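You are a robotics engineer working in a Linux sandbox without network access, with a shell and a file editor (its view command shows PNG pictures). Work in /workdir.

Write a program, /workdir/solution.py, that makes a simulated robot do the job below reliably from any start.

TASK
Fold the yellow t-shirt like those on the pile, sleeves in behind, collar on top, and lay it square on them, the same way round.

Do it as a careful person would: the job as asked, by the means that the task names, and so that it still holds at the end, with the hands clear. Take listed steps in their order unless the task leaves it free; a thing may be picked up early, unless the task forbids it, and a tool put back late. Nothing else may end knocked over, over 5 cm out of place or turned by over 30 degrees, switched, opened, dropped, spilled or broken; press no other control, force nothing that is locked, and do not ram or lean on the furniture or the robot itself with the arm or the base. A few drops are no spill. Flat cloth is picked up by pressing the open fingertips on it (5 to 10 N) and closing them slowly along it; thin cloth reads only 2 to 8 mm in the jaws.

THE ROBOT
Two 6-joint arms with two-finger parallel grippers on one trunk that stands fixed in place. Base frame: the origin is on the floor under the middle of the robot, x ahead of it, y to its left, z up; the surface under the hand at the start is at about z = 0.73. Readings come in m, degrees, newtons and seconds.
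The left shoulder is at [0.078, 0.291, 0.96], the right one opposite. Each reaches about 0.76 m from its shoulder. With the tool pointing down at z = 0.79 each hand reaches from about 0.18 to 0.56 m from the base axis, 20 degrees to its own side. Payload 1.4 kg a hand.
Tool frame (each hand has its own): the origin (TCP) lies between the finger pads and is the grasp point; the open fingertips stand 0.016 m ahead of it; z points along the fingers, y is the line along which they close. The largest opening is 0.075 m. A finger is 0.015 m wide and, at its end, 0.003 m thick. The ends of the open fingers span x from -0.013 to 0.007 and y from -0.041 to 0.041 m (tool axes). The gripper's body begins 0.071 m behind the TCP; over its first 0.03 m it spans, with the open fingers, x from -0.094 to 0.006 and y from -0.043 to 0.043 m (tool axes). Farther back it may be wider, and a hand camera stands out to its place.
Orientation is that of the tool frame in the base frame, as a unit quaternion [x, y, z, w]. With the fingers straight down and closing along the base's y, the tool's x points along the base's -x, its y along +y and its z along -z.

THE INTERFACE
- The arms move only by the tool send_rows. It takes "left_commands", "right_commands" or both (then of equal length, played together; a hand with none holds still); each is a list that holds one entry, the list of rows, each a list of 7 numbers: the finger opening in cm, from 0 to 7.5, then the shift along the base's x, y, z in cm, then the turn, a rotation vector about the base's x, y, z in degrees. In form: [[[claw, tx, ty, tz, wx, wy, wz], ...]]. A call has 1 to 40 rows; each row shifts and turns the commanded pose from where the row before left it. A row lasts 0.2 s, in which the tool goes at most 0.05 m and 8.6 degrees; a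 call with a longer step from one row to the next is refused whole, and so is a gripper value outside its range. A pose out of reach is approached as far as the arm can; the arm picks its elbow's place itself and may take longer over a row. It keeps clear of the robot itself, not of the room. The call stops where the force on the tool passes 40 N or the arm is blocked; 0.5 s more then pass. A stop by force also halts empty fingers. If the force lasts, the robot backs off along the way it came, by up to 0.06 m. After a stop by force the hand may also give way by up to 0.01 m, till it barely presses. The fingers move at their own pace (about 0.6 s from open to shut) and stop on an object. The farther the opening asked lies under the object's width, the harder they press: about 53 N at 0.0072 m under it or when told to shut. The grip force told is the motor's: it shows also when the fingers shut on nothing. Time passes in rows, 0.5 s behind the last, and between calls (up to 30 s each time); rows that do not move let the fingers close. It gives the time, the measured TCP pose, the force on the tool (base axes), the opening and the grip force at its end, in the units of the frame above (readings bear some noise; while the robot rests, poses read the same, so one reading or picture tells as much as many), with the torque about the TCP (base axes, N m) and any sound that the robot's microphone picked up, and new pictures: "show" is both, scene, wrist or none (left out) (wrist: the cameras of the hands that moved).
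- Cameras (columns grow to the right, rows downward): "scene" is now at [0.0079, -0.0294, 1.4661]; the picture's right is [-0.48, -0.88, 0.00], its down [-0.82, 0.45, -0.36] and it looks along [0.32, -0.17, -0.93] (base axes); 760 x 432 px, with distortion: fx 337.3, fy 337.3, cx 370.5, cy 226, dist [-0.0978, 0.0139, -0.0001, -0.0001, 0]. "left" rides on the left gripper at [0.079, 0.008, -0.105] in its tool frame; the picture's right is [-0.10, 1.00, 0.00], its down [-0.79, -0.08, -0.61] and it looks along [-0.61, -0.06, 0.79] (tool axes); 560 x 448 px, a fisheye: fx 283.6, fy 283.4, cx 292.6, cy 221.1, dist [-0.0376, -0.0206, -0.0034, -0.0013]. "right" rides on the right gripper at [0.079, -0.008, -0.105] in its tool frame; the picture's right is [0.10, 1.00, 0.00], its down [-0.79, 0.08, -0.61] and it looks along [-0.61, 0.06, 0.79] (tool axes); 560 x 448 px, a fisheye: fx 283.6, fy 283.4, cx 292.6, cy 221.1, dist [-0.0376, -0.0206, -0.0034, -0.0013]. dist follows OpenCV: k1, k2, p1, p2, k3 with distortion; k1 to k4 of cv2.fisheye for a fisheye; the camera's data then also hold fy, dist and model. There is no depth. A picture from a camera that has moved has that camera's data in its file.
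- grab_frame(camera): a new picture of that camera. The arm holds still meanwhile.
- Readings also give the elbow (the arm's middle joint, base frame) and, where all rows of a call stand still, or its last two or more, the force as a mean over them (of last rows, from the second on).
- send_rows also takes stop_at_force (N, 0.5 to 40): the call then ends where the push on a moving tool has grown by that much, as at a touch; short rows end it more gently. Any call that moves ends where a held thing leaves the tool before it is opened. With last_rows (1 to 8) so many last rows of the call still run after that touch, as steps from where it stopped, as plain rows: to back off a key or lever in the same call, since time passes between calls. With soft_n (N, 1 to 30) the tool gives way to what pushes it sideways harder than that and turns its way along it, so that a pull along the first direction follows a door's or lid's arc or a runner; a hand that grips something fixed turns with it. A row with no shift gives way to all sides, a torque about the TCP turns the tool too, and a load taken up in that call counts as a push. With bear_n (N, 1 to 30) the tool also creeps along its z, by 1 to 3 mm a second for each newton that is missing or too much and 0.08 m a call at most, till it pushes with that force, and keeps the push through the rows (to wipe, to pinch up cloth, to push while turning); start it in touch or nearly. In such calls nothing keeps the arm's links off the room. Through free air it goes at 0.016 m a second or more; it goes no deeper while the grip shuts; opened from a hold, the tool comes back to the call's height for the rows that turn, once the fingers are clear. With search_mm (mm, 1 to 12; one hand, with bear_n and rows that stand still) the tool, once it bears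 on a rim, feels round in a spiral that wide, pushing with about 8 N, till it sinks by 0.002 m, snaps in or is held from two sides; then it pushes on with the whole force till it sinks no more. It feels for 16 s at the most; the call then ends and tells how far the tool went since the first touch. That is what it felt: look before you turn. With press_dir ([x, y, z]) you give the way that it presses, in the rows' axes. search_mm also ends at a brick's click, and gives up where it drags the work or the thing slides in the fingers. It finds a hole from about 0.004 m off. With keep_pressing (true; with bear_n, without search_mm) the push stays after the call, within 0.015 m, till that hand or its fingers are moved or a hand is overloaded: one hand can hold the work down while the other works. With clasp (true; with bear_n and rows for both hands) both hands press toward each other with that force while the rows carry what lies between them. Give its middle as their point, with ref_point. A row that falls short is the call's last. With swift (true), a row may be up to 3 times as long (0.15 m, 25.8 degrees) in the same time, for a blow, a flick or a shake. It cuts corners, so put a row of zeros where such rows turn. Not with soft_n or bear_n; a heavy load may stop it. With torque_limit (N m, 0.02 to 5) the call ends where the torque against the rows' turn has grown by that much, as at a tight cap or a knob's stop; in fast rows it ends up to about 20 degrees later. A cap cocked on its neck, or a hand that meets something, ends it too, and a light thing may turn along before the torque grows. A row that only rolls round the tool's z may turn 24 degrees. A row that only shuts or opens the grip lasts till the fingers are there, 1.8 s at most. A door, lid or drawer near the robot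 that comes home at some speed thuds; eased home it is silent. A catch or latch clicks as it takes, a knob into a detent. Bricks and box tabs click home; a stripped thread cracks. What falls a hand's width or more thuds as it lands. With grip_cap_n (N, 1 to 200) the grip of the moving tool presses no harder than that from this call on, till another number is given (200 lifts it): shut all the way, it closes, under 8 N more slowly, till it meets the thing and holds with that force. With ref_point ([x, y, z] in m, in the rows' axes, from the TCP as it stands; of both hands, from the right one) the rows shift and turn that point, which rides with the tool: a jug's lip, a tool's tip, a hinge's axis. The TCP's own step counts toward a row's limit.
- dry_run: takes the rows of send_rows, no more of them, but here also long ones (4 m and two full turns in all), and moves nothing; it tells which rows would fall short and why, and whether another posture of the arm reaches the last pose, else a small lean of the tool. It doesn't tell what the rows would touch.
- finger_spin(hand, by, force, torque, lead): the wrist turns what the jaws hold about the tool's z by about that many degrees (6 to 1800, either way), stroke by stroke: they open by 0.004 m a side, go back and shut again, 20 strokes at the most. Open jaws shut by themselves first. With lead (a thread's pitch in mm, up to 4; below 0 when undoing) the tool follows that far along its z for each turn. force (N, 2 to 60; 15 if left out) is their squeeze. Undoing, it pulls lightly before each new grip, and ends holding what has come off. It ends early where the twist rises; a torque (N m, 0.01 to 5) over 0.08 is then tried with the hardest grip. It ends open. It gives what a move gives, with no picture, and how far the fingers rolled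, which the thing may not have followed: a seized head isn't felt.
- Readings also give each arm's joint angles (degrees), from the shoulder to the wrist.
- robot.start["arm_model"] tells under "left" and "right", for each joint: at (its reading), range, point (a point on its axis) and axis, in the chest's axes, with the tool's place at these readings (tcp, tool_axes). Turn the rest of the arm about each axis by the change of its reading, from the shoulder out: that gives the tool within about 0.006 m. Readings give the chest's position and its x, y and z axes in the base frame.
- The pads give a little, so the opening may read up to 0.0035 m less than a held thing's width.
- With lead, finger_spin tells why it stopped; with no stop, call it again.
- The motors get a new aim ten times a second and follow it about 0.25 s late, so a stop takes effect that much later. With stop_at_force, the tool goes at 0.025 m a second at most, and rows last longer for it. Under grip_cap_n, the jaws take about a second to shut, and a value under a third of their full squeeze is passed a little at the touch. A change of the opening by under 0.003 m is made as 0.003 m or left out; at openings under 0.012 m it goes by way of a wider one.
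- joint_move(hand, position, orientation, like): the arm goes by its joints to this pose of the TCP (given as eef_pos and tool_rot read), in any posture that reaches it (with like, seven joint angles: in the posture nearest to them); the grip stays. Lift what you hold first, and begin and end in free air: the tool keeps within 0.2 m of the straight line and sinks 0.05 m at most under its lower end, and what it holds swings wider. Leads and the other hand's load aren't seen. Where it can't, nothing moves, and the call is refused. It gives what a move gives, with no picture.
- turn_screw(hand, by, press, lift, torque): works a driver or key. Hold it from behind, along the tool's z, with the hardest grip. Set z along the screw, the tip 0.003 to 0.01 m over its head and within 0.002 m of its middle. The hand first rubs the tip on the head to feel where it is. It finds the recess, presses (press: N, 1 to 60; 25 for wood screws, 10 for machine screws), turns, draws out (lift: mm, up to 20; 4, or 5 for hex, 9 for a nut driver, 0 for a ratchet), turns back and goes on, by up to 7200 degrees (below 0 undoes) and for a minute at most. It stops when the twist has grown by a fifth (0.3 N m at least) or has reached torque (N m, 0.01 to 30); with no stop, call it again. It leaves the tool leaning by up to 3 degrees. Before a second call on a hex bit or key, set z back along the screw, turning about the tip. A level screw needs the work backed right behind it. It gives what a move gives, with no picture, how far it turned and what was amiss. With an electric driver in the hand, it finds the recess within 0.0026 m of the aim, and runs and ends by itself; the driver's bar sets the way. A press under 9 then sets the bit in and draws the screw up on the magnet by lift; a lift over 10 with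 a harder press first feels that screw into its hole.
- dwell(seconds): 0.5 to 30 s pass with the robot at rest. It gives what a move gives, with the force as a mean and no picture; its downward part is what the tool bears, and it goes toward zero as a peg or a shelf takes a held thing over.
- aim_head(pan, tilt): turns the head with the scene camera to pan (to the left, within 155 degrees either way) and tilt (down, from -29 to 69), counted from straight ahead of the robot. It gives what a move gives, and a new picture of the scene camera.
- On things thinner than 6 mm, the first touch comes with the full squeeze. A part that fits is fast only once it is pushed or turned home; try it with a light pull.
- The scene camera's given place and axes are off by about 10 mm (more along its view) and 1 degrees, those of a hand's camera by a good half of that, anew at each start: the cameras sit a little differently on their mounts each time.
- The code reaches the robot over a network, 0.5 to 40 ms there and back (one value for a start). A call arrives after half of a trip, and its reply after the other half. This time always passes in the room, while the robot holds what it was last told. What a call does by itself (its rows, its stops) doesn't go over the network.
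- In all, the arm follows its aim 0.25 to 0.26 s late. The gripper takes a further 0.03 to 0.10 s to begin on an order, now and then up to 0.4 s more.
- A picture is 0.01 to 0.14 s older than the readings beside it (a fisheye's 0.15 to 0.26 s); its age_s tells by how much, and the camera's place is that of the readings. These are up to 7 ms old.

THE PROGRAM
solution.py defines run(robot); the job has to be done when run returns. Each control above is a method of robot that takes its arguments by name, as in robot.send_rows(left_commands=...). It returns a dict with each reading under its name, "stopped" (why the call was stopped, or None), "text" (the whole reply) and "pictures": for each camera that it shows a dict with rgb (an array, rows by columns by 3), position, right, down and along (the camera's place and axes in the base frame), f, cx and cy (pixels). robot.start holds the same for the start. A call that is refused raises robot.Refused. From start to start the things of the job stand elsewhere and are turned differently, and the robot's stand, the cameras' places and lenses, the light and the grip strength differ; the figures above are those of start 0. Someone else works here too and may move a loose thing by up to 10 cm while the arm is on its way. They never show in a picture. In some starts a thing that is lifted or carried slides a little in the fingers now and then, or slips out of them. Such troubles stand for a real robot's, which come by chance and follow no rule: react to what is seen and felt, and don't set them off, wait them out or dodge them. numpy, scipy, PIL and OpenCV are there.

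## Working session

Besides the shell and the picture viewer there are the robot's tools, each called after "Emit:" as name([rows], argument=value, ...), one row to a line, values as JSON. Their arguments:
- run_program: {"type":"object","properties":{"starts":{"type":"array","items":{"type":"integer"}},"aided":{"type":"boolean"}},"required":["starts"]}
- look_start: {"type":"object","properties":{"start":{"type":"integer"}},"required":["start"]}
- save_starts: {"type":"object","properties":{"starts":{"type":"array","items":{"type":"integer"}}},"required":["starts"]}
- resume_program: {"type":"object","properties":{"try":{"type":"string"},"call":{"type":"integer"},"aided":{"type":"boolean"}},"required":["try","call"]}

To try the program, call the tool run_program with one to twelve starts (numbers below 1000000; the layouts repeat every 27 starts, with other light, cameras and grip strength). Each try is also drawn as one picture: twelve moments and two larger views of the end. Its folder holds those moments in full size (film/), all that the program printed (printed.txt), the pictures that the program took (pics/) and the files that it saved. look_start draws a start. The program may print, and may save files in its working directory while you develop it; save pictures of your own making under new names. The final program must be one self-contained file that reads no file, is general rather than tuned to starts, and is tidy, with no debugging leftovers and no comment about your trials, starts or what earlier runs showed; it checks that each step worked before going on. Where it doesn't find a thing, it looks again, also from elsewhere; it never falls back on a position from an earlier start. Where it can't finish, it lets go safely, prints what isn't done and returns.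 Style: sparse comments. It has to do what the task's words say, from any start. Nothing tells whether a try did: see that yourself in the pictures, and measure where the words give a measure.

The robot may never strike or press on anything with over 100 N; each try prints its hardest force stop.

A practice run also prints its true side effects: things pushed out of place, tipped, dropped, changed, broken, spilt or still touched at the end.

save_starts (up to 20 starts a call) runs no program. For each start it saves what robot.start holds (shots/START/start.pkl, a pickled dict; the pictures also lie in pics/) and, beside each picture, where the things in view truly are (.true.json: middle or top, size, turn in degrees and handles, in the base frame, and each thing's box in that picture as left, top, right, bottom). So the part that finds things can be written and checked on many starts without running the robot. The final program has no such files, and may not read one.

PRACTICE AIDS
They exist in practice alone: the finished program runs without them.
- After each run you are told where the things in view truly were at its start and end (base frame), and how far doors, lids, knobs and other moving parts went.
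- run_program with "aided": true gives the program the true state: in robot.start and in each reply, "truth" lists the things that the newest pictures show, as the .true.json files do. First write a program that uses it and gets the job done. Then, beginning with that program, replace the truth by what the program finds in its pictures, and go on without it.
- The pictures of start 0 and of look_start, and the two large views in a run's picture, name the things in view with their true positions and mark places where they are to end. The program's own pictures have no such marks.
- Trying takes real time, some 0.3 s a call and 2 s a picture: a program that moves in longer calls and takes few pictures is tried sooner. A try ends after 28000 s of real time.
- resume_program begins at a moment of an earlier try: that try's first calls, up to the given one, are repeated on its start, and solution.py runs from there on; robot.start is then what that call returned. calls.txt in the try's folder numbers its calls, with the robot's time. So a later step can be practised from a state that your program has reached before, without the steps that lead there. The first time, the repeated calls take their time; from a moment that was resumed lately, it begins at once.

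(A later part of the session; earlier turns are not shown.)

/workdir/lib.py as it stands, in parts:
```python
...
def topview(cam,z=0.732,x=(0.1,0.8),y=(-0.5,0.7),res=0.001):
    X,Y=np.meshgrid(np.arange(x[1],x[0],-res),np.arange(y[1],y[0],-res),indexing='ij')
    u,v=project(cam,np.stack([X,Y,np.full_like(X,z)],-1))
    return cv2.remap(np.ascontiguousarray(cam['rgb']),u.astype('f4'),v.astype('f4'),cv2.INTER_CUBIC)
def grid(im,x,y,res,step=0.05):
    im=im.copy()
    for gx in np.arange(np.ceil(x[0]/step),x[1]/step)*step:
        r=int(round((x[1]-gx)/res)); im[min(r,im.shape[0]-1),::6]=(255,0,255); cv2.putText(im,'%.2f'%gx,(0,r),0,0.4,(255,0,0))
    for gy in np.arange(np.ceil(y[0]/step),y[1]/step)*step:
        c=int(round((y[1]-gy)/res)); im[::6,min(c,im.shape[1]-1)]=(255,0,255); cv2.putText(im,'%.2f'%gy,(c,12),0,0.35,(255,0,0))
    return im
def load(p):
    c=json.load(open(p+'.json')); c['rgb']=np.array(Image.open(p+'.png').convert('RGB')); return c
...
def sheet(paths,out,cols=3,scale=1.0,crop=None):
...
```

```bash
cd /workdir; for d in $(ls -d runs/* | tail -3); do echo $d; cut -c1-330 $d/printed.txt; done
```

```text
runs/006_start10
op1 over: real 8 t 4.0 rows 11 None
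    left  [0.5546 0.0668 0.7544] err [-2.9 -5.   4.4] [-0.5 -0.2 -0.1] F [-5.2, 2.8, 0.7] gap 0.0451 0.1 [27.4, 55.6, 0.0, 73.3, 23.2, 102.4, 23.1]
    right [0.2349 0.0752 0.7513] err [ 2.3 -3.7  1.3] [-0.1 -0.4  0.2] F [-2.6, -3.5, 0.4] gap 0.0451 0.0 [54.8, 57.3, 0.0, 72.8, 57.8, 78.9, 55.1]
op1 press: real 18 t 5.3 rows 4 None
    left  [0.5616 0.0688 0.7297] err [ 2.6 -5.4 15.9] [-0.7 -0.8  0.1] F [-4.7, 0.9, 3.5] gap 0.0451 0.0 [26.9, 59.1, 0.0, 73.1, 19.2, 102.4, 22.7]
    right [0.2341 0.0803 0.738 ] err [ 2.7 -0.5 22.6] [0.4 0.1 0.2] F [-1.0, -5.1, 6.8] gap 0.0451 0.0 [54.9, 59.6, 0.0, 71.8, 56.3, 78.1, 55.2]
op1 shut: real 46 t 7.3 rows 7 None
    left  [0.5646 0.0566 0.729 ] err [ 6.1  2.8 15.2] [ 0.2 -1.1  0.1] F [-5.8, 3.5, 3.9] gap 0.0032 53.8 [28.3, 61.3, 0.0, 68.6, 21.9, 103.8, 23.6]
    right [0.2345 0.0827 0.7383] err [ 3.5 22.5 22.9] [ 4.3 -0.  -0.6] F [3.1, 3.4, 8.5] gap 0.0028 53.6 [54.2, 56.9, 0.0, 77.3, 50.3, 76.0, 55.0]
op1 up: real 87 t 10.3 rows 11 None
    left  [0.5489 0.0148 0.8733] err [-5.5 -0.9 -1.7] [-0.1  1.1 -1.1] F [-1.1, 0.3, -0.3] gap 0.0032 53.7 [37.0, 47.7, 0.0, 63.9, 37.5, 121.6, 43.9]
    right [ 0.2395 -0.0702  0.8714] err [ 3.2  5.3 -3.6] [ 0.4 -0.6 -0.3] F [2.2, 2.6, 0.2] gap 0.0028 53.7 [44.6, 24.3, 0.0, 98.9, 64.9, 85.3, 28.6]
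{'name': 'yellow t-shirt', 'centre': [0.415, -0.06, 0.791], 'corners': [[0.533, -0.204, 0.732], [0.59, 0.008, 0.86], [0.213, -0.086, 0.74], [0.23, -0.173, 0.732]], 'top_z': 0.887, 'own_corners': [[0.216, -0.087, 0.812], [0.23, -0.173, 0.732], [0.541, -0.194, 0.732], [0.511, 0.018, 0.754]], 'lies_open': 0.44, 'neck': [0.583, -0.0
op1 down: real 126 t 13.6 rows 12 None
    left  [0.5174 0.1391 0.7473] err [-0.5 -4.   5.3] [-0.4  0.1 -0.3] F [-1.7, -0.3, 0.6] gap 0.0032 53.7 [22.9, 45.9, 0.0, 93.6, 16.2, 107.7, 34.9]
    right [0.2042 0.0517 0.7442] err [ 4.4 -0.2  2.2] [ 0.4 -0.8 -0.1] F [-0.7, -2.0, 0.1] gap 0.0028 54.1 [59.7, 51.4, 0.0, 84.6, 50.6, 83.7, 43.5]
op1 free: real 144 t 15.4 rows 6 None
    left  [0.4801 0.1529 0.7974] err [ 2.7  0.3 -2.5] [-0.3 -0.1 -0.1] F [3.4, -1.4, -0.3] gap 0.0297 0.1 [23.3, 32.5, 0.0, 103.8, 19.4, 108.2, 35.2]
    right [0.1992 0.0609 0.7955] err [ 0.2 -3.2 -6.3] [-0.9 -0.   0. ] F [0.2, -0.6, -1.8] gap 0.0294 0.1 [60.9, 48.5, 0.0, 77.4, 61.9, 83.4, 44.5]
op1 park: real 151 t 18.3 rows 12 None
    left  [0.327  0.3005 0.956 ] err [-3.   0.5 -4. ] [0.5 1.1 0.5] F [0.2, -1.7, -0.8] gap 0.0297 0.0 [0.1, 10.5, 0.0, 95.2, 75.4, 90.5, 0.5]
    right [ 0.3288 -0.2977  0.9549] err [-1.2  2.3 -5.1] [0.1 0.8 0. ] F [0.9, -0.2, -0.3] gap 0.0294 0.1 [0.3, 10.5, 0.0, 95.3, 75.0, 89.9, 0.3]
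{'name': 'yellow t-shirt', 'centre': [0.406, -0.003, 0.735], 'corners': [[0.242, -0.176, 0.732], [0.559, -0.169, 0.732], [0.523, 0.152, 0.731], [0.185, 0.033, 0.732]], 'top_z': 0.753, 'own_corners': [[0.204, -0.02, 0.732], [0.242, -0.176, 0.732], [0.559, -0.169, 0.732], [0.503, 0.031, 0.731]], 'lies_open': 0.78, 'neck': [0.566, 
op2 over: real 156 t 21.8 rows 13 stopped in row 13 (right hand): the arm was blocked; the commanded pose is now the measured one
    left  [ 0.5353 -0.0102  0.7676] err [-25.3   6.6  17.6] [-0.2  1.  -0.1] F [3.1, -2.9, -0.4] gap 0.0437 0.1 [39.1, 62.1, 0.0, 58.7, 35.9, 119.6, 48.8]
    right [ 0.2492 -0.1139  0.7673] err [ 1.  -7.4 17.3] [-0.6  0.  -0.1] F [1.6, 1.2, 0.2] gap 0.0434 0.0 [38.1, 33.9, 0.0, 112.0, 44.6, 86.3, 22.0]
    ! the left wrist leant on something, up to 12 N
    ! stops so far: 1
    ! stopped in row 13 (right hand): the arm was blocked; the commanded pose is now the measured one
op2 press: real 161 t 23.1 rows 4 None
    left  [ 0.5625 -0.0194  0.736 ] err [ 1.9 -2.6 20. ] [-0.7 -1.3  0.3] F [-0.6, -0.7, 0.9] gap 0.0437 0.0 [38.2, 72.2, 0.0, 46.5, 36.1, 119.6, 47.9]
    right [ 0.2508 -0.1059  0.7321] err [ 2.6  0.5 16.1] [ 0.6 -0.6  0.2] F [-0.2, -2.4, 7.5] gap 0.0434 0.0 [39.0, 39.6, 0.0, 112.3, 37.8, 86.1, 22.7]
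    ! stops so far: 1
op2 shut: real 181 t 25.1 rows 7 None
    left  [ 0.5629 -0.0111  0.7317] err [  7.9 -14.   15.7] [-2.1 -2.7  0.1] F [3.1, -3.6, 2.0] gap 0.0021 53.7 [37.3, 68.4, 0.0, 56.0, 28.1, 118.9, 47.0]
    right [ 0.2437 -0.092   0.7313] err [ 1.1 -5.3 15.3] [-0.2  0.1  0.3] F [-0.5, -3.6, 6.5] gap 0.0021 18.7 [41.6, 41.1, 0.0, 109.9, 39.5, 85.8, 25.1]
    ! stops so far: 1
op2 up: real 209 t 28.1 rows 10 None
    left  [0.522  0.1291 0.8709] err [ 0.4 -0.9  0.9] [-0.2  0.1  0.5] F [5.4, -2.6, -0.1] gap 0.0021 54.0 [23.9, 36.5, 0.0, 79.0, 40.8, 108.7, 36.5]
    right [0.2086 0.0379 0.8749] err [ 5.1 -0.9  4.9] [ 1.  -1.2 -0.2] F [-0.7, -2.5, -0.6] gap 0.0021 19.3 [58.2, 37.3, 0.0, 77.6, 71.1, 83.8, 41.9]
    ! stops so far: 1
{'name': 'yellow t-shirt', 'centre': [0.392, 0.072, 0.783], 'corners': [[0.217, -0.021, 0.742], [0.522, 0.039, 0.735], [0.562, 0.155, 0.848], [0.196, 0.028, 0.742]], 'top_z': 0.883, 'own_corners': [[0.215, -0.018, 0.732], [0.213, -0.008, 0.834], [0.483, 0.083, 0.741], [0.504, 0.028, 0.731]], 'lies_open': 0.28, 'neck': [0.549, 0.
op2 down: real 238 t 31.4 rows 12 None
    left  [0.5572 0.009  0.7508] err [0.4 1.5 8.8] [-0.6 -0.1 -0. ] F [-4.4, 4.3, 0.4] gap 0.0021 53.9 [35.4, 62.6, 0.0, 62.1, 28.5, 116.6, 45.9]
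    right [ 0.2425 -0.0752  0.7496] err [3.9 8.5 7.6] [ 1.4 -1.1 -0.3] F [-0.1, 1.1, 0.7] gap 0.0021 19.1 [43.5, 37.0, 0.0, 110.6, 39.5, 85.1, 27.3]
    ! stops so far: 1
op2 free: real 249 t 33.2 rows 6 None
    left  [ 0.5272 -0.005   0.8015] err [5.9 1.1 2.5] [-0.8 -0.5  0.3] F [5.1, -3.9, 0.0] gap 0.0301 0.0 [38.7, 53.9, 0.0, 66.7, 33.8, 118.2, 49.4]
    right [ 0.2385 -0.0955  0.7997] err [-5.9 -0.9 -2. ] [-0.1  0.8 -0.1] F [-0.7, 0.2, -2.2] gap 0.0301 0.0 [41.4, 29.5, 0.0, 109.9, 50.3, 85.3, 25.1]
    ! stops so far: 1
op2 park: real 255 t 36.2 rows 12 None
    left  [0.3318 0.3002 0.9608] err [1.8 0.2 0.8] [0.1 0.5 0.9] F [0.6, 0.4, -0.2] gap 0.0301 0.0 [-0.1, 10.9, 0.0, 93.5, 76.1, 90.1, 0.8]
    right [ 0.3292 -0.2962  0.9621] err [-0.8  3.8  2.1] [ 0.2 -0.3  0.2] F [-2.5, -0.1, -1.4] gap 0.0301 0.1 [0.6, 9.4, 0.0, 94.8, 75.4, 89.8, 0.4]
    ! stops so far: 1
{'name': 'yellow t-shirt', 'centre': [0.404, 0.034, 0.74], 'corners': [[0.23, -0.106, 0.739], [0.582, 0.003, 0.743], [0.538, 0.157, 0.736], [0.196, 0.028, 0.741]], 'top_z': 0.765, 'own_corners': [[0.216, -0.018, 0.732], [0.228, -0.061, 0.732], [0.482, 0.078, 0.735], [0.506, 0.024, 0.731]], 'lies_open': 0.5, 'neck': [0.567, 0.085
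runs/006_start19
op1 over: real 10 t 4.4 rows 13 None
    left  [0.5451 0.1106 0.7511] err [-4.7  0.1  1.1] [ 0.   0.7 -0.6] F [-0.3, 0.8, 0.3] gap 0.0595 0.0 [23.6, 51.2, 0.0, 82.6, 19.4, 102.0, 22.3]
    right [0.2262 0.0957 0.7542] err [ 1.1 -1.7  4.2] [-0.1 -0.2  0.4] F [-2.2, -4.3, 2.0] gap 0.0597 0.1 [57.4, 61.3, 0.0, 64.2, 62.6, 78.8, 54.0]
op1 press: real 19 t 5.8 rows 4 None
    left  [0.552  0.109  0.7237] err [-0.3 -1.5  8.2] [-0.2 -0.3 -0.5] F [-3.6, 1.3, 2.5] gap 0.0595 0.0 [23.5, 55.2, 0.0, 82.3, 14.6, 102.2, 22.3]
    right [0.2256 0.101  0.7402] err [ 1.   2.7 26.3] [1.  0.5 0.1] F [-2.5, -4.7, 7.1] gap 0.0593 0.1 [57.3, 63.4, 0.0, 63.9, 60.4, 77.6, 54.0]
op1 shut: real 50 t 8.3 rows 10 None
    left  [0.5556 0.0848 0.7238] err [2.2 2.4 8.3] [ 0.2 -0.7 -0.2] F [-4.2, 2.8, 2.0] gap 0.0041 15.1 [26.1, 57.9, 0.0, 76.8, 17.7, 104.0, 24.6]
    right [0.2273 0.0959 0.7397] err [ 1.6 25.6 25.8] [ 5.   0.6 -0.8] F [2.1, 5.5, 8.4] gap 0.0037 11.6 [55.9, 59.1, 0.0, 72.7, 52.7, 75.3, 53.3]
op1 up: real 85 t 11.5 rows 11 None
    left  [0.552  0.0177 0.8745] err [-2.4  2.  -0.5] [-0.1  0.8 -0.6] F [0.1, -1.0, -0.3] gap 0.0039 14.7 [36.7, 47.8, 0.0, 63.7, 37.4, 121.6, 43.7]
    right [ 0.239  -0.0713  0.8724] err [ 2.7  4.2 -2.6] [ 0.5 -0.2 -0.3] F [0.8, 0.3, 0.2] gap 0.0037 10.4 [44.3, 24.3, 0.0, 98.8, 65.3, 85.0, 28.3]
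{'name': 'yellow t-shirt', 'centre': [0.412, -0.053, 0.795], 'corners': [[0.219, -0.139, 0.732], [0.525, -0.189, 0.731], [0.591, 0.009, 0.869], [0.209, -0.05, 0.738]], 'top_z': 0.9, 'own_corners': [[0.212, -0.08, 0.824], [0.219, -0.139, 0.732], [0.525, -0.189, 0.731], [0.515, 0.006, 0.762]], 'lies_open': 0.4, 'neck': [0.584, -0.
op1 down: real 118 t 14.5 rows 11 None
    left  [0.5192 0.1328 0.7483] err [-0.7 -3.1  6.3] [-0.2 -0.2 -0.2] F [0.5, -1.6, 0.3] gap 0.0041 15.0 [23.7, 46.5, 0.0, 92.2, 17.1, 108.6, 35.6]
    right [0.2039 0.0426 0.7454] err [ 2.1 -2.   3.4] [ 0.1 -0.5 -0.1] F [-1.3, -4.0, 1.9] gap 0.0037 11.2 [59.0, 50.1, 0.0, 86.9, 50.0, 83.6, 42.7]
op1 free: real 131 t 16.3 rows 6 None
    left  [0.4849 0.1448 0.7969] err [ 5.5 -0.6 -3.1] [-0.3 -0.2 -0.3] F [2.4, -1.5, -1.0] gap 0.0303 0.0 [24.0, 34.0, 0.0, 101.6, 20.2, 108.4, 35.8]
    right [0.2014 0.0517 0.7942] err [ 0.4 -5.1 -7.5] [-0.6 -0.2  0.3] F [0.9, 0.0, -1.1] gap 0.0303 0.0 [60.1, 46.9, 0.0, 80.6, 60.2, 83.6, 43.4]
op1 park: real 138 t 19.3 rows 12 None
    left  [0.3292 0.3007 0.9549] err [-0.8  0.7 -5.1] [0.5 0.8 0.2] F [-1.2, -0.6, -1.3] gap 0.0303 0.1 [0.1, 10.6, 0.0, 95.2, 74.9, 90.5, 0.3]
    right [ 0.3297 -0.2977  0.9549] err [-0.3  2.3 -5.1] [0.1 0.8 0.1] F [-2.3, -0.3, -1.0] gap 0.0303 0.1 [0.3, 10.7, 0.0, 95.1, 75.0, 89.9, 0.2]
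{'name': 'yellow t-shirt', 'centre': [0.4, -0.001, 0.735], 'corners': [[0.22, -0.139, 0.732], [0.539, -0.174, 0.733], [0.527, 0.153, 0.742], [0.18, 0.034, 0.741]], 'top_z': 0.755, 'own_corners': [[0.198, -0.015, 0.732], [0.22, -0.139, 0.732], [0.539, -0.174, 0.733], [0.498, 0.022, 0.731]], 'lies_open': 0.74, 'neck': [0.565, 0.06
op2 over: real 145 t 23.0 rows 13 None
    left  [ 0.5611 -0.0222  0.7599] err [ 0.5 -5.3  9.9] [-0.8 -0.6  0.1] F [3.7, -2.8, -1.0] gap 0.0604 0.1 [38.5, 70.0, 0.0, 45.4, 39.4, 119.8, 48.1]
    right [ 0.2453 -0.1123  0.7532] err [-2.9 -5.9  3.2] [-0.3  0.1  0.1] F [-1.3, -1.4, 0.4] gap 0.0604 0.1 [38.7, 35.7, 0.0, 113.2, 41.5, 86.0, 22.3]
op2 press: real 151 t 24.3 rows 4 None
    left  [ 0.5645 -0.0215  0.7277] err [ 4.1 -7.3 16.7] [-1.  -1.2  0. ] F [-1.8, 1.3, 2.6] gap 0.0604 0.0 [38.3, 72.9, 0.0, 47.3, 33.7, 119.9, 47.7]
    right [ 0.2483 -0.1074  0.7325] err [-1.4 -3.9 18.1] [-0.5  0.5  0.1] F [-0.6, -2.6, 10.8] gap 0.0602 0.0 [38.9, 40.1, 0.0, 111.7, 39.0, 85.8, 22.5]
op2 shut: real 176 t 26.9 rows 10 None
    left  [ 0.5638 -0.0023  0.7249] err [ 11.1 -15.   13.9] [-2.2 -3.   0.1] F [3.0, -4.8, 1.9] gap 0.0019 55.9 [36.8, 67.0, 0.0, 61.1, 23.0, 119.5, 46.2]
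    right [ 0.2395 -0.0875  0.732 ] err [ -2.5 -11.   17.5] [-1.5  1.2  0.3] F [-0.5, -4.1, 8.5] gap 0.0043 12.1 [42.5, 42.0, 0.0, 108.5, 41.1, 85.5, 25.8]
op2 up: real 218 t 29.8 rows 10 None
    left  [0.5234 0.1275 0.8657] err [ 1.8 -2.6 -4.3] [ 0.2 -0.3  0.2] F [4.6, -2.9, -0.7] gap 0.0019 55.4 [24.2, 37.1, 0.0, 79.5, 39.6, 109.2, 36.4]
    right [0.2061 0.0361 0.8695] err [ 2.6 -2.7 -0.5] [ 0.3 -0.5  0.1] F [-2.0, -4.7, -1.0] gap 0.0041 10.8 [58.3, 37.8, 0.0, 78.2, 70.9, 83.5, 41.8]
{'name': 'yellow t-shirt', 'centre': [0.386, 0.067, 0.781], 'corners': [[0.209, -0.029, 0.743], [0.502, 0.009, 0.738], [0.532, 0.156, 0.739], [0.189, 0.035, 0.733]], 'top_z': 0.882, 'own_corners': [[0.202, -0.009, 0.732], [0.189, 0.002, 0.859], [0.479, 0.037, 0.752], [0.501, 0.012, 0.731]], 'lies_open': 0.3, 'neck': [0.547, 0.12
op2 down: real 269 t 33.0 rows 11 None
    left  [0.5555 0.0153 0.7464] err [0.8 0.6 4.4] [-0.4 -0.2 -0.2] F [-5.6, 4.8, 0.9] gap 0.0019 56.4 [35.4, 63.4, 0.0, 61.5, 29.6, 117.7, 45.0]
    right [ 0.238  -0.0709  0.7472] err [1.5 5.6 5.2] [ 0.8 -0.3 -0.3] F [0.5, 0.6, 0.1] gap 0.0041 11.0 [44.4, 38.2, 0.0, 109.6, 40.3, 84.8, 28.2]
op2 free: real 281 t 34.8 rows 6 None
    left  [5.263e-01 7.000e-04 7.955e-01] err [ 7.  -0.  -3.4] [-0.7 -0.4  0.1] F [4.8, -3.9, -0.8] gap 0.0296 0.0 [38.6, 55.0, 0.0, 65.8, 35.0, 119.1, 48.8]
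    right [ 0.2364 -0.0897  0.7973] err [-5.9 -2.4 -4.5] [-0.4  0.9  0.2] F [-0.3, 0.3, -0.1] gap 0.0299 0.0 [42.5, 30.5, 0.0, 109.1, 50.4, 85.3, 26.0]
    ! the left wrist leant on something, up to 8 N
op2 park: real 285 t 35.5 rows 11 None
    left  [0.5162 0.0191 0.8142] err [ 186.2 -280.9 -145.8] [  4.6 -37.2  16.5] F [3.1, -3.3, -0.2] gap 0.0296 0.1 [37.8, 48.6, 0.0, 73.5, 33.3, 119.2, 48.3]
    right [ 0.2391 -0.0918  0.8042] err [ -90.9  208.2 -155.8] [-1.6 10.1 16.1] F [-0.6, 0.2, 0.3] gap 0.0299 0.0 [42.1, 29.1, 0.0, 109.1, 51.1, 85.7, 25.6]
    ! right hand out of reach, approached as far as the arm can: row 1 (row 1: the arm would meet the other arm; short by 0.022 m and 0.0 degrees)
    ! the left wrist leant on something, up to 10 N
{'name': 'yellow t-shirt', 'centre': [0.395, 0.031, 0.739], 'corners': [[0.221, -0.109, 0.742], [0.581, 0.038, 0.732], [0.533, 0.155, 0.739], [0.19, 0.036, 0.732]], 'top_z': 0.765, 'own_corners': [[0.203, -0.009, 0.732], [0.219, -0.103, 0.732], [0.48, 0.038, 0.743], [0.5, 0.012, 0.731]], 'lies_open': 0.5, 'neck': [0.568, 0.084, 
runs/006_start26
op1 over: real 9 t 4.0 rows 10 None
    left  [0.5482 0.082  0.7538] err [-3.2 -0.1  3.8] [-0.1  0.2 -0.3] F [-4.1, 2.5, 1.6] gap 0.0353 0.1 [26.3, 53.4, 0.0, 77.6, 21.7, 102.4, 22.8]
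    right [0.2272 0.0801 0.7534] err [ 0.8 -3.3  3.4] [-0.5 -0.1  0.1] F [-2.3, -3.2, 2.2] gap 0.0349 0.2 [56.0, 57.6, 0.0, 71.7, 58.9, 78.8, 55.4]
op1 press: real 16 t 5.3 rows 4 None
    left  [0.5569 0.0784 0.7334] err [ 3.9 -3.8 19.3] [-0.7 -1.  -0.2] F [-3.2, 1.3, 5.8] gap 0.0353 0.1 [26.2, 56.8, 0.0, 76.8, 17.8, 102.4, 22.8]
    right [0.2275 0.0871 0.7399] err [ 1.5  2.1 25.6] [ 0.6  0.4 -0.2] F [-1.1, -4.3, 8.1] gap 0.0349 0.0 [56.0, 60.0, 0.0, 70.6, 56.9, 77.7, 55.6]
op1 shut: real 34 t 6.8 rows 5 None
    left  [0.5601 0.0673 0.7333] err [ 7.2  0.6 19.2] [-0.2 -1.5 -0.2] F [-5.6, 3.2, 4.5] gap 0.0025 52.1 [27.4, 58.4, 0.0, 73.6, 19.2, 103.6, 23.6]
    right [0.2296 0.0898 0.7394] err [ 3.7 20.3 25.1] [ 3.9  0.6 -0.9] F [2.9, 3.3, 8.3] gap 0.0043 10.7 [55.2, 58.3, 0.0, 74.4, 52.4, 75.7, 55.2]
op1 up: real 66 t 9.9 rows 11 None
    left  [0.5499 0.0156 0.874 ] err [-4.5 -0.1 -1. ] [-0.2  1.1 -1.1] F [-4.0, 4.0, -0.8] gap 0.0025 52.3 [36.8, 47.6, 0.0, 64.0, 37.3, 121.2, 43.7]
    right [ 0.24   -0.0696  0.8712] err [ 3.8  5.9 -3.8] [ 0.6 -0.4 -0.5] F [3.2, 2.9, -0.7] gap 0.004 10.6 [44.4, 24.4, 0.0, 98.8, 64.9, 85.0, 28.5]
{'name': 'yellow t-shirt', 'centre': [0.416, -0.047, 0.789], 'corners': [[0.522, -0.198, 0.732], [0.598, 0.017, 0.856], [0.215, -0.054, 0.739], [0.225, -0.143, 0.732]], 'top_z': 0.886, 'own_corners': [[0.209, -0.073, 0.828], [0.225, -0.143, 0.732], [0.532, -0.189, 0.731], [0.5, 0.037, 0.75]], 'lies_open': 0.45, 'neck': [0.59, 0.
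op1 down: real 102 t 13.2 rows 12 None
    left  [0.5143 0.1437 0.7415] err [-2.2 -4.2 -0.5] [-0.3  0.6 -0.1] F [3.1, -2.1, -0.8] gap 0.0025 52.2 [22.5, 46.1, 0.0, 94.6, 15.4, 107.7, 34.6]
    right [0.2027 0.0565 0.7463] err [ 4.3 -0.2  4.3] [ 0.4 -0.9 -0.1] F [-1.5, -3.9, 0.5] gap 0.0043 10.4 [60.2, 51.7, 0.0, 83.4, 51.3, 83.7, 43.9]
op1 free: real 120 t 15.0 rows 6 None
    left  [0.4794 0.1572 0.7965] err [ 3.4 -0.1 -3.5] [-0.3  0.1 -0.4] F [4.1, -0.9, -1.8] gap 0.0295 0.0 [22.7, 32.4, 0.0, 104.3, 19.0, 107.8, 34.5]
    right [0.1978 0.0642 0.7945] err [ 0.3 -4.7 -7.3] [-1.   0.2  0.1] F [0.3, 1.2, -2.1] gap 0.0302 0.1 [61.2, 49.4, 0.0, 76.2, 62.6, 83.4, 44.7]
op1 park: real 127 t 17.9 rows 12 None
    left  [0.3281 0.2981 0.9551] err [-1.9 -1.9 -4.9] [0.5 0.9 0. ] F [-2.0, -0.5, -1.6] gap 0.0295 0.0 [0.6, 10.5, 0.0, 95.3, 75.1, 90.4, 0.6]
    right [ 0.3289 -0.298   0.9549] err [-1.1  2.  -5.1] [ 0.   0.6 -0.2] F [-2.3, 0.5, -1.5] gap 0.0302 0.0 [0.3, 10.4, 0.0, 95.4, 74.8, 90.0, 0.6]
{'name': 'yellow t-shirt', 'centre': [0.403, 0.01, 0.735], 'corners': [[0.231, -0.145, 0.732], [0.55, -0.163, 0.732], [0.521, 0.163, 0.736], [0.18, 0.052, 0.733]], 'top_z': 0.756, 'own_corners': [[0.189, 0.007, 0.732], [0.231, -0.145, 0.732], [0.55, -0.163, 0.732], [0.482, 0.054, 0.731]], 'lies_open': 0.76, 'neck': [0.568, 0.08,
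op2 over: real 133 t 21.2 rows 13 None
    left  [ 0.5598 -0.0218  0.756 ] err [-0.8 -5.   6. ] [-0.8 -0.6 -0.4] F [-5.9, 4.7, 0.1] gap 0.0356 0.1 [38.5, 69.6, 0.0, 47.2, 37.8, 119.7, 47.6]
    right [ 0.2463 -0.1092  0.753 ] err [-1.9 -2.8  3. ] [-0.5  0.2 -0. ] F [-1.3, -1.5, 1.8] gap 0.0364 0.1 [38.9, 36.3, 0.0, 112.3, 41.9, 86.0, 22.6]
op2 press: real 147 t 23.1 rows 4 None
    left  [ 0.5668 -0.0239  0.7338] err [ 5.8 -9.5 20.8] [-1.6 -1.8 -0.1] F [-6.2, 4.7, 3.7] gap 0.0356 0.1 [38.3, 72.3, 0.0, 47.3, 33.4, 119.8, 47.6]
    right [ 0.2479 -0.1062  0.7347] err [-1.3 -1.2 20.2] [-0.3  0.8 -0. ] F [-1.2, -2.5, 11.4] gap 0.0356 0.0 [38.9, 40.0, 0.0, 111.4, 39.6, 85.5, 22.6]
op2 shut: real 165 t 24.6 rows 5 None
    left  [ 0.5692 -0.0209  0.7344] err [ 12.4 -21.4  21.4] [-3.  -4.  -0.4] F [2.5, -5.7, 3.3] gap 0.0029 51.4 [38.0, 68.9, 0.0, 55.2, 25.9, 119.8, 46.7]
    right [ 0.2446 -0.0967  0.7346] err [-0.3 -6.6 20.1] [-1.   1.   0.3] F [1.0, -3.1, 13.2] gap 0.0029 17.6 [40.7, 41.1, 0.0, 109.5, 40.9, 85.6, 24.1]
op2 up: real 192 t 27.6 rows 10 None
    left  [0.5221 0.1275 0.8625] err [ 0.4 -2.6 -7.5] [0.3 0.3 0.4] F [4.8, -3.1, -0.5] gap 0.0025 52.1 [24.3, 37.6, 0.0, 79.1, 40.1, 109.2, 36.7]
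    right [0.206  0.0366 0.8712] err [ 2.6 -2.2  1.2] [ 0.1 -0.7  0.4] F [-2.7, -4.0, -0.9] gap 0.0029 17.0 [58.5, 38.0, 0.0, 77.5, 71.5, 83.8, 41.7]
{'name': 'yellow t-shirt', 'centre': [0.387, 0.077, 0.783], 'corners': [[0.204, 0.003, 0.747], [0.568, 0.13, 0.745], [0.542, 0.164, 0.827], [0.187, 0.062, 0.732]], 'top_z': 0.877, 'own_corners': [[0.193, 0.016, 0.732], [0.199, 0.019, 0.843], [0.488, 0.077, 0.754], [0.488, 0.049, 0.731]], 'lies_open': 0.24, 'neck': [0.549, 0.139,
op2 down: real 226 t 30.9 rows 12 None
    left  [0.5582 0.0064 0.7459] err [0.  3.7 3.9] [ 0.3 -0.  -0.1] F [-5.7, 5.3, 1.8] gap 0.0025 52.2 [35.4, 62.7, 0.0, 63.4, 26.1, 116.0, 46.0]
    right [ 0.2422 -0.0837  0.7434] err [2.2 4.8 1.4] [ 0.4 -0.6 -0.2] F [-0.1, 0.5, 1.0] gap 0.0029 17.3 [42.7, 38.0, 0.0, 111.1, 39.2, 85.5, 26.5]
op2 free: real 241 t 32.7 rows 6 None
    left  [ 0.5258 -0.0125  0.795 ] err [ 3.3 -2.  -3.9] [-0.3  0.3 -0.3] F [4.9, -3.0, -1.2] gap 0.0299 0.0 [39.0, 54.5, 0.0, 67.2, 32.2, 116.9, 49.6]
    right [ 0.2408 -0.1002  0.7921] err [-4.9 -0.9 -9.6] [-0.6  0.8 -0.2] F [0.7, 0.9, -2.1] gap 0.0302 0.1 [40.7, 30.5, 0.0, 110.5, 49.1, 85.7, 24.5]
    ! right hand out of reach, approached as far as the arm can: row 6 (row 6: the arm would meet the other arm; short by 0.005 m and 0.0 degrees)
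op2 park: real 248 t 35.7 rows 12 None
    left  [0.3292 0.2986 0.9564] err [-0.8 -1.4 -3.6] [0.5 0.8 0.3] F [0.0, 0.1, -0.6] gap 0.0299 0.1 [0.5, 10.7, 0.0, 94.8, 75.4, 90.5, 0.8]
    right [ 0.3294 -0.2974  0.9541] err [-0.6  2.6 -5.9] [-0.2 -0.2 -0.1] F [-3.3, 0.6, -2.0] gap 0.0302 0.0 [0.6, 9.7, 0.0, 96.3, 73.9, 90.2, 0.7]
{'name': 'yellow t-shirt', 'centre': [0.401, 0.03, 0.739], 'corners': [[0.228, -0.107, 0.738], [0.577, -0.003, 0.749], [0.529, 0.154, 0.732], [0.188, 0.063, 0.732]], 'top_z': 0.764, 'own_corners': [[0.193, 0.017, 0.732], [0.227, -0.085, 0.732], [0.495, 0.063, 0.738], [0.488, 0.048, 0.731]], 'lies_open': 0.52, 'neck': [0.574, 0.0
```

```bash
cd /workdir; cat > look.py <<'EOF'
import sys,glob
from lib import *
def tops(paths,out,cols=3,x=(0.14,0.68),y=(-0.28,0.28),res=0.001,z=0.735,g=True):
    ims=[]
    for p in paths:
        im=topview(load(p[:-4]),z,x,y,res); m=np.percentile(im,97); im=np.clip((im/m)**0.8*235,0,255).astype('u1')
        if g: im=grid(im,x,y,res,0.1)
        cv2.putText(im,p.split('/')[-3][4:]+' '+p.split('/')[-1][:-4],(40,im.shape[0]-8),0,0.5,(255,255,255)); ims.append(im)
    while len(ims)%cols: ims.append(ims[0]*0)
    Image.fromarray(np.vstack([np.hstack(ims[i:i+cols]) for i in range(0,len(ims),cols)])).save(out)
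EOF
ls runs/006_start10/pics/*.png | xargs -n1 basename | tr '\n' ' '; python3 -c "
from look import *
tops([f'runs/006_start{s}/pics/{n}_scene.png' for n in ('008','015') for s in (10,26,19)],'v/a.png')
d='runs/006_start10/pics/'
sheet([d+n+'_'+h+'.png' for h in ('left','right') for n in ['004','005','006','007']]+[d+n+'_'+h+'.png' for h in ('left','right') for n in ['011','012','013','014']],'v/b.png',4,0.8)
"
```

```text
000_left.png 000_right.png 000_scene.png 001_scene.png 002_left.png 002_right.png 004_left.png 004_right.png 006_left.png 006_right.png 006_scene.png 007_left.png 007_right.png 007_scene.png 008_left.png 008_right.png 009_left.png 009_right.png 009_scene.png 010_left.png 010_right.png 012_left.png 012_right.png 014_left.png 014_right.png 014_scene.png 015_left.png 015_right.png 015_scene.png 016_left.png 016_right.png 017_left.png 017_right.png 017_scene.png Traceback (most recent call last):
  File "<string>", line 3, in <module>
    tops([f'runs/006_start{s}/pics/{n}_scene.png' for n in ('008','015') for s in (10,26,19)],'v/a.png')
    ~~~~^^^^^^^^^^^^^^^^^^^^^^^^^^^^^^^^^^^^^^^^^^^^^^^^^^^^^^^^^^^^^^^^^^^^^^^^^^^^^^^^^^^^^^^^^^^^^^^^
  File "/workdir/look.py", line 6, in tops
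    im=topview(load(p[:-4]),z,x,y,res); m=np.percentile(im,97); im=np.clip((im/m)**0.8*235,0,255).astype('u1')
               ~~~~^^^^^^^^
  File "/workdir/lib.py", line 26, in load
    c=json.load(open(p+'.json')); c['rgb']=np.array(Image.open(p+'.png').convert('RGB')); return c
                ~~~~^^^^^^^^^^^
FileNotFoundError: [Errno 2] No such file or directory: 'runs/006_start10/pics/008_scene.json'
```

View /workdir/v/a.png

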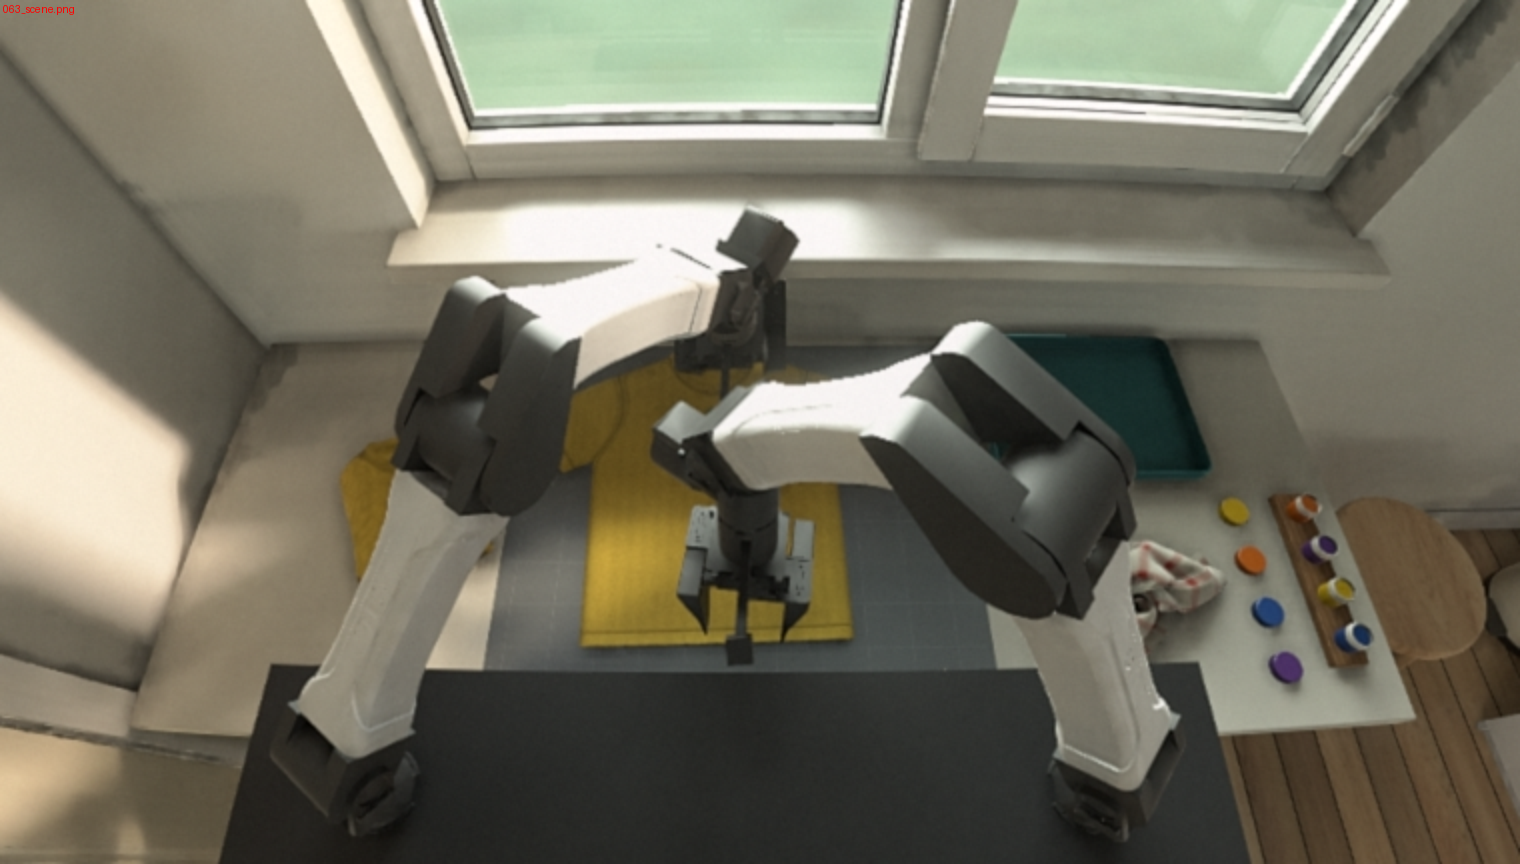

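View /workdir/v/b.png

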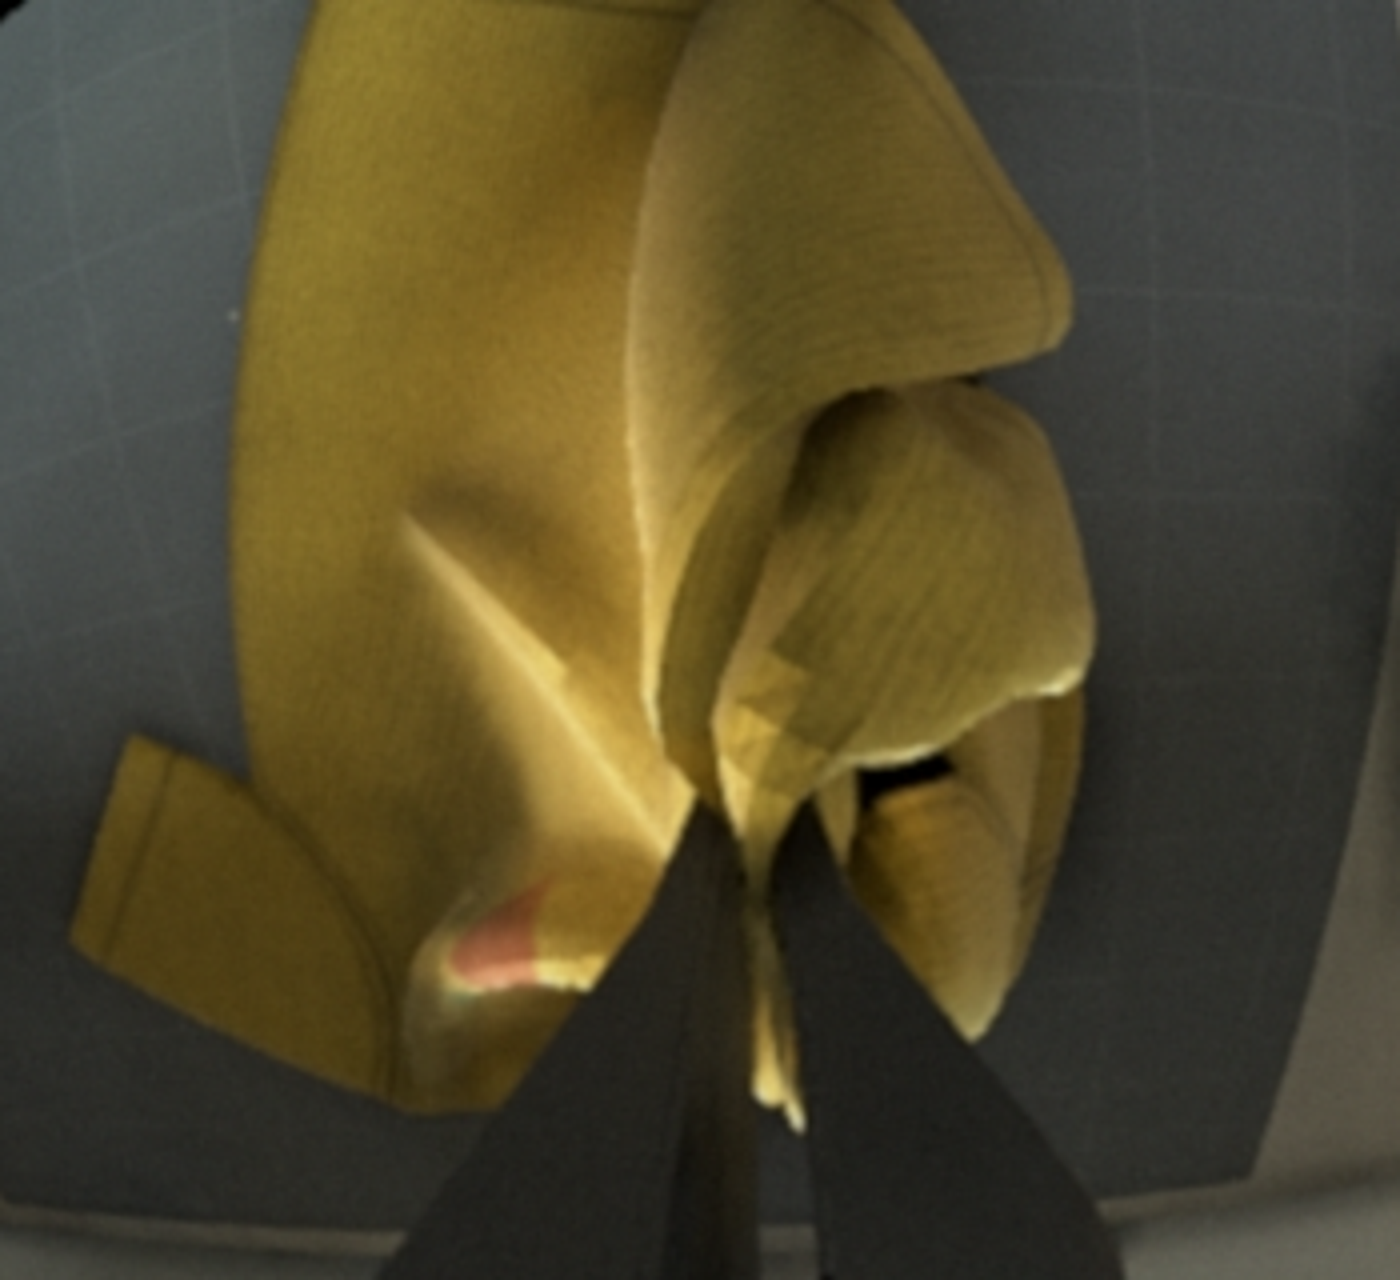

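```bash
cd /workdir; rm v/*.png; python3 -c "
from look import *
tops([f'runs/006_start{s}/pics/{n}_scene.png' for n in ('009','017') for s in (10,26,19)],'v/a.png')
d='runs/006_start10/pics/'
sheet([d+n+'_'+h+'.png' for h in ('left','right') for n in ['004','006','007','008']],'v/b.png',4,0.8)
"
```

```text
(no output)
```

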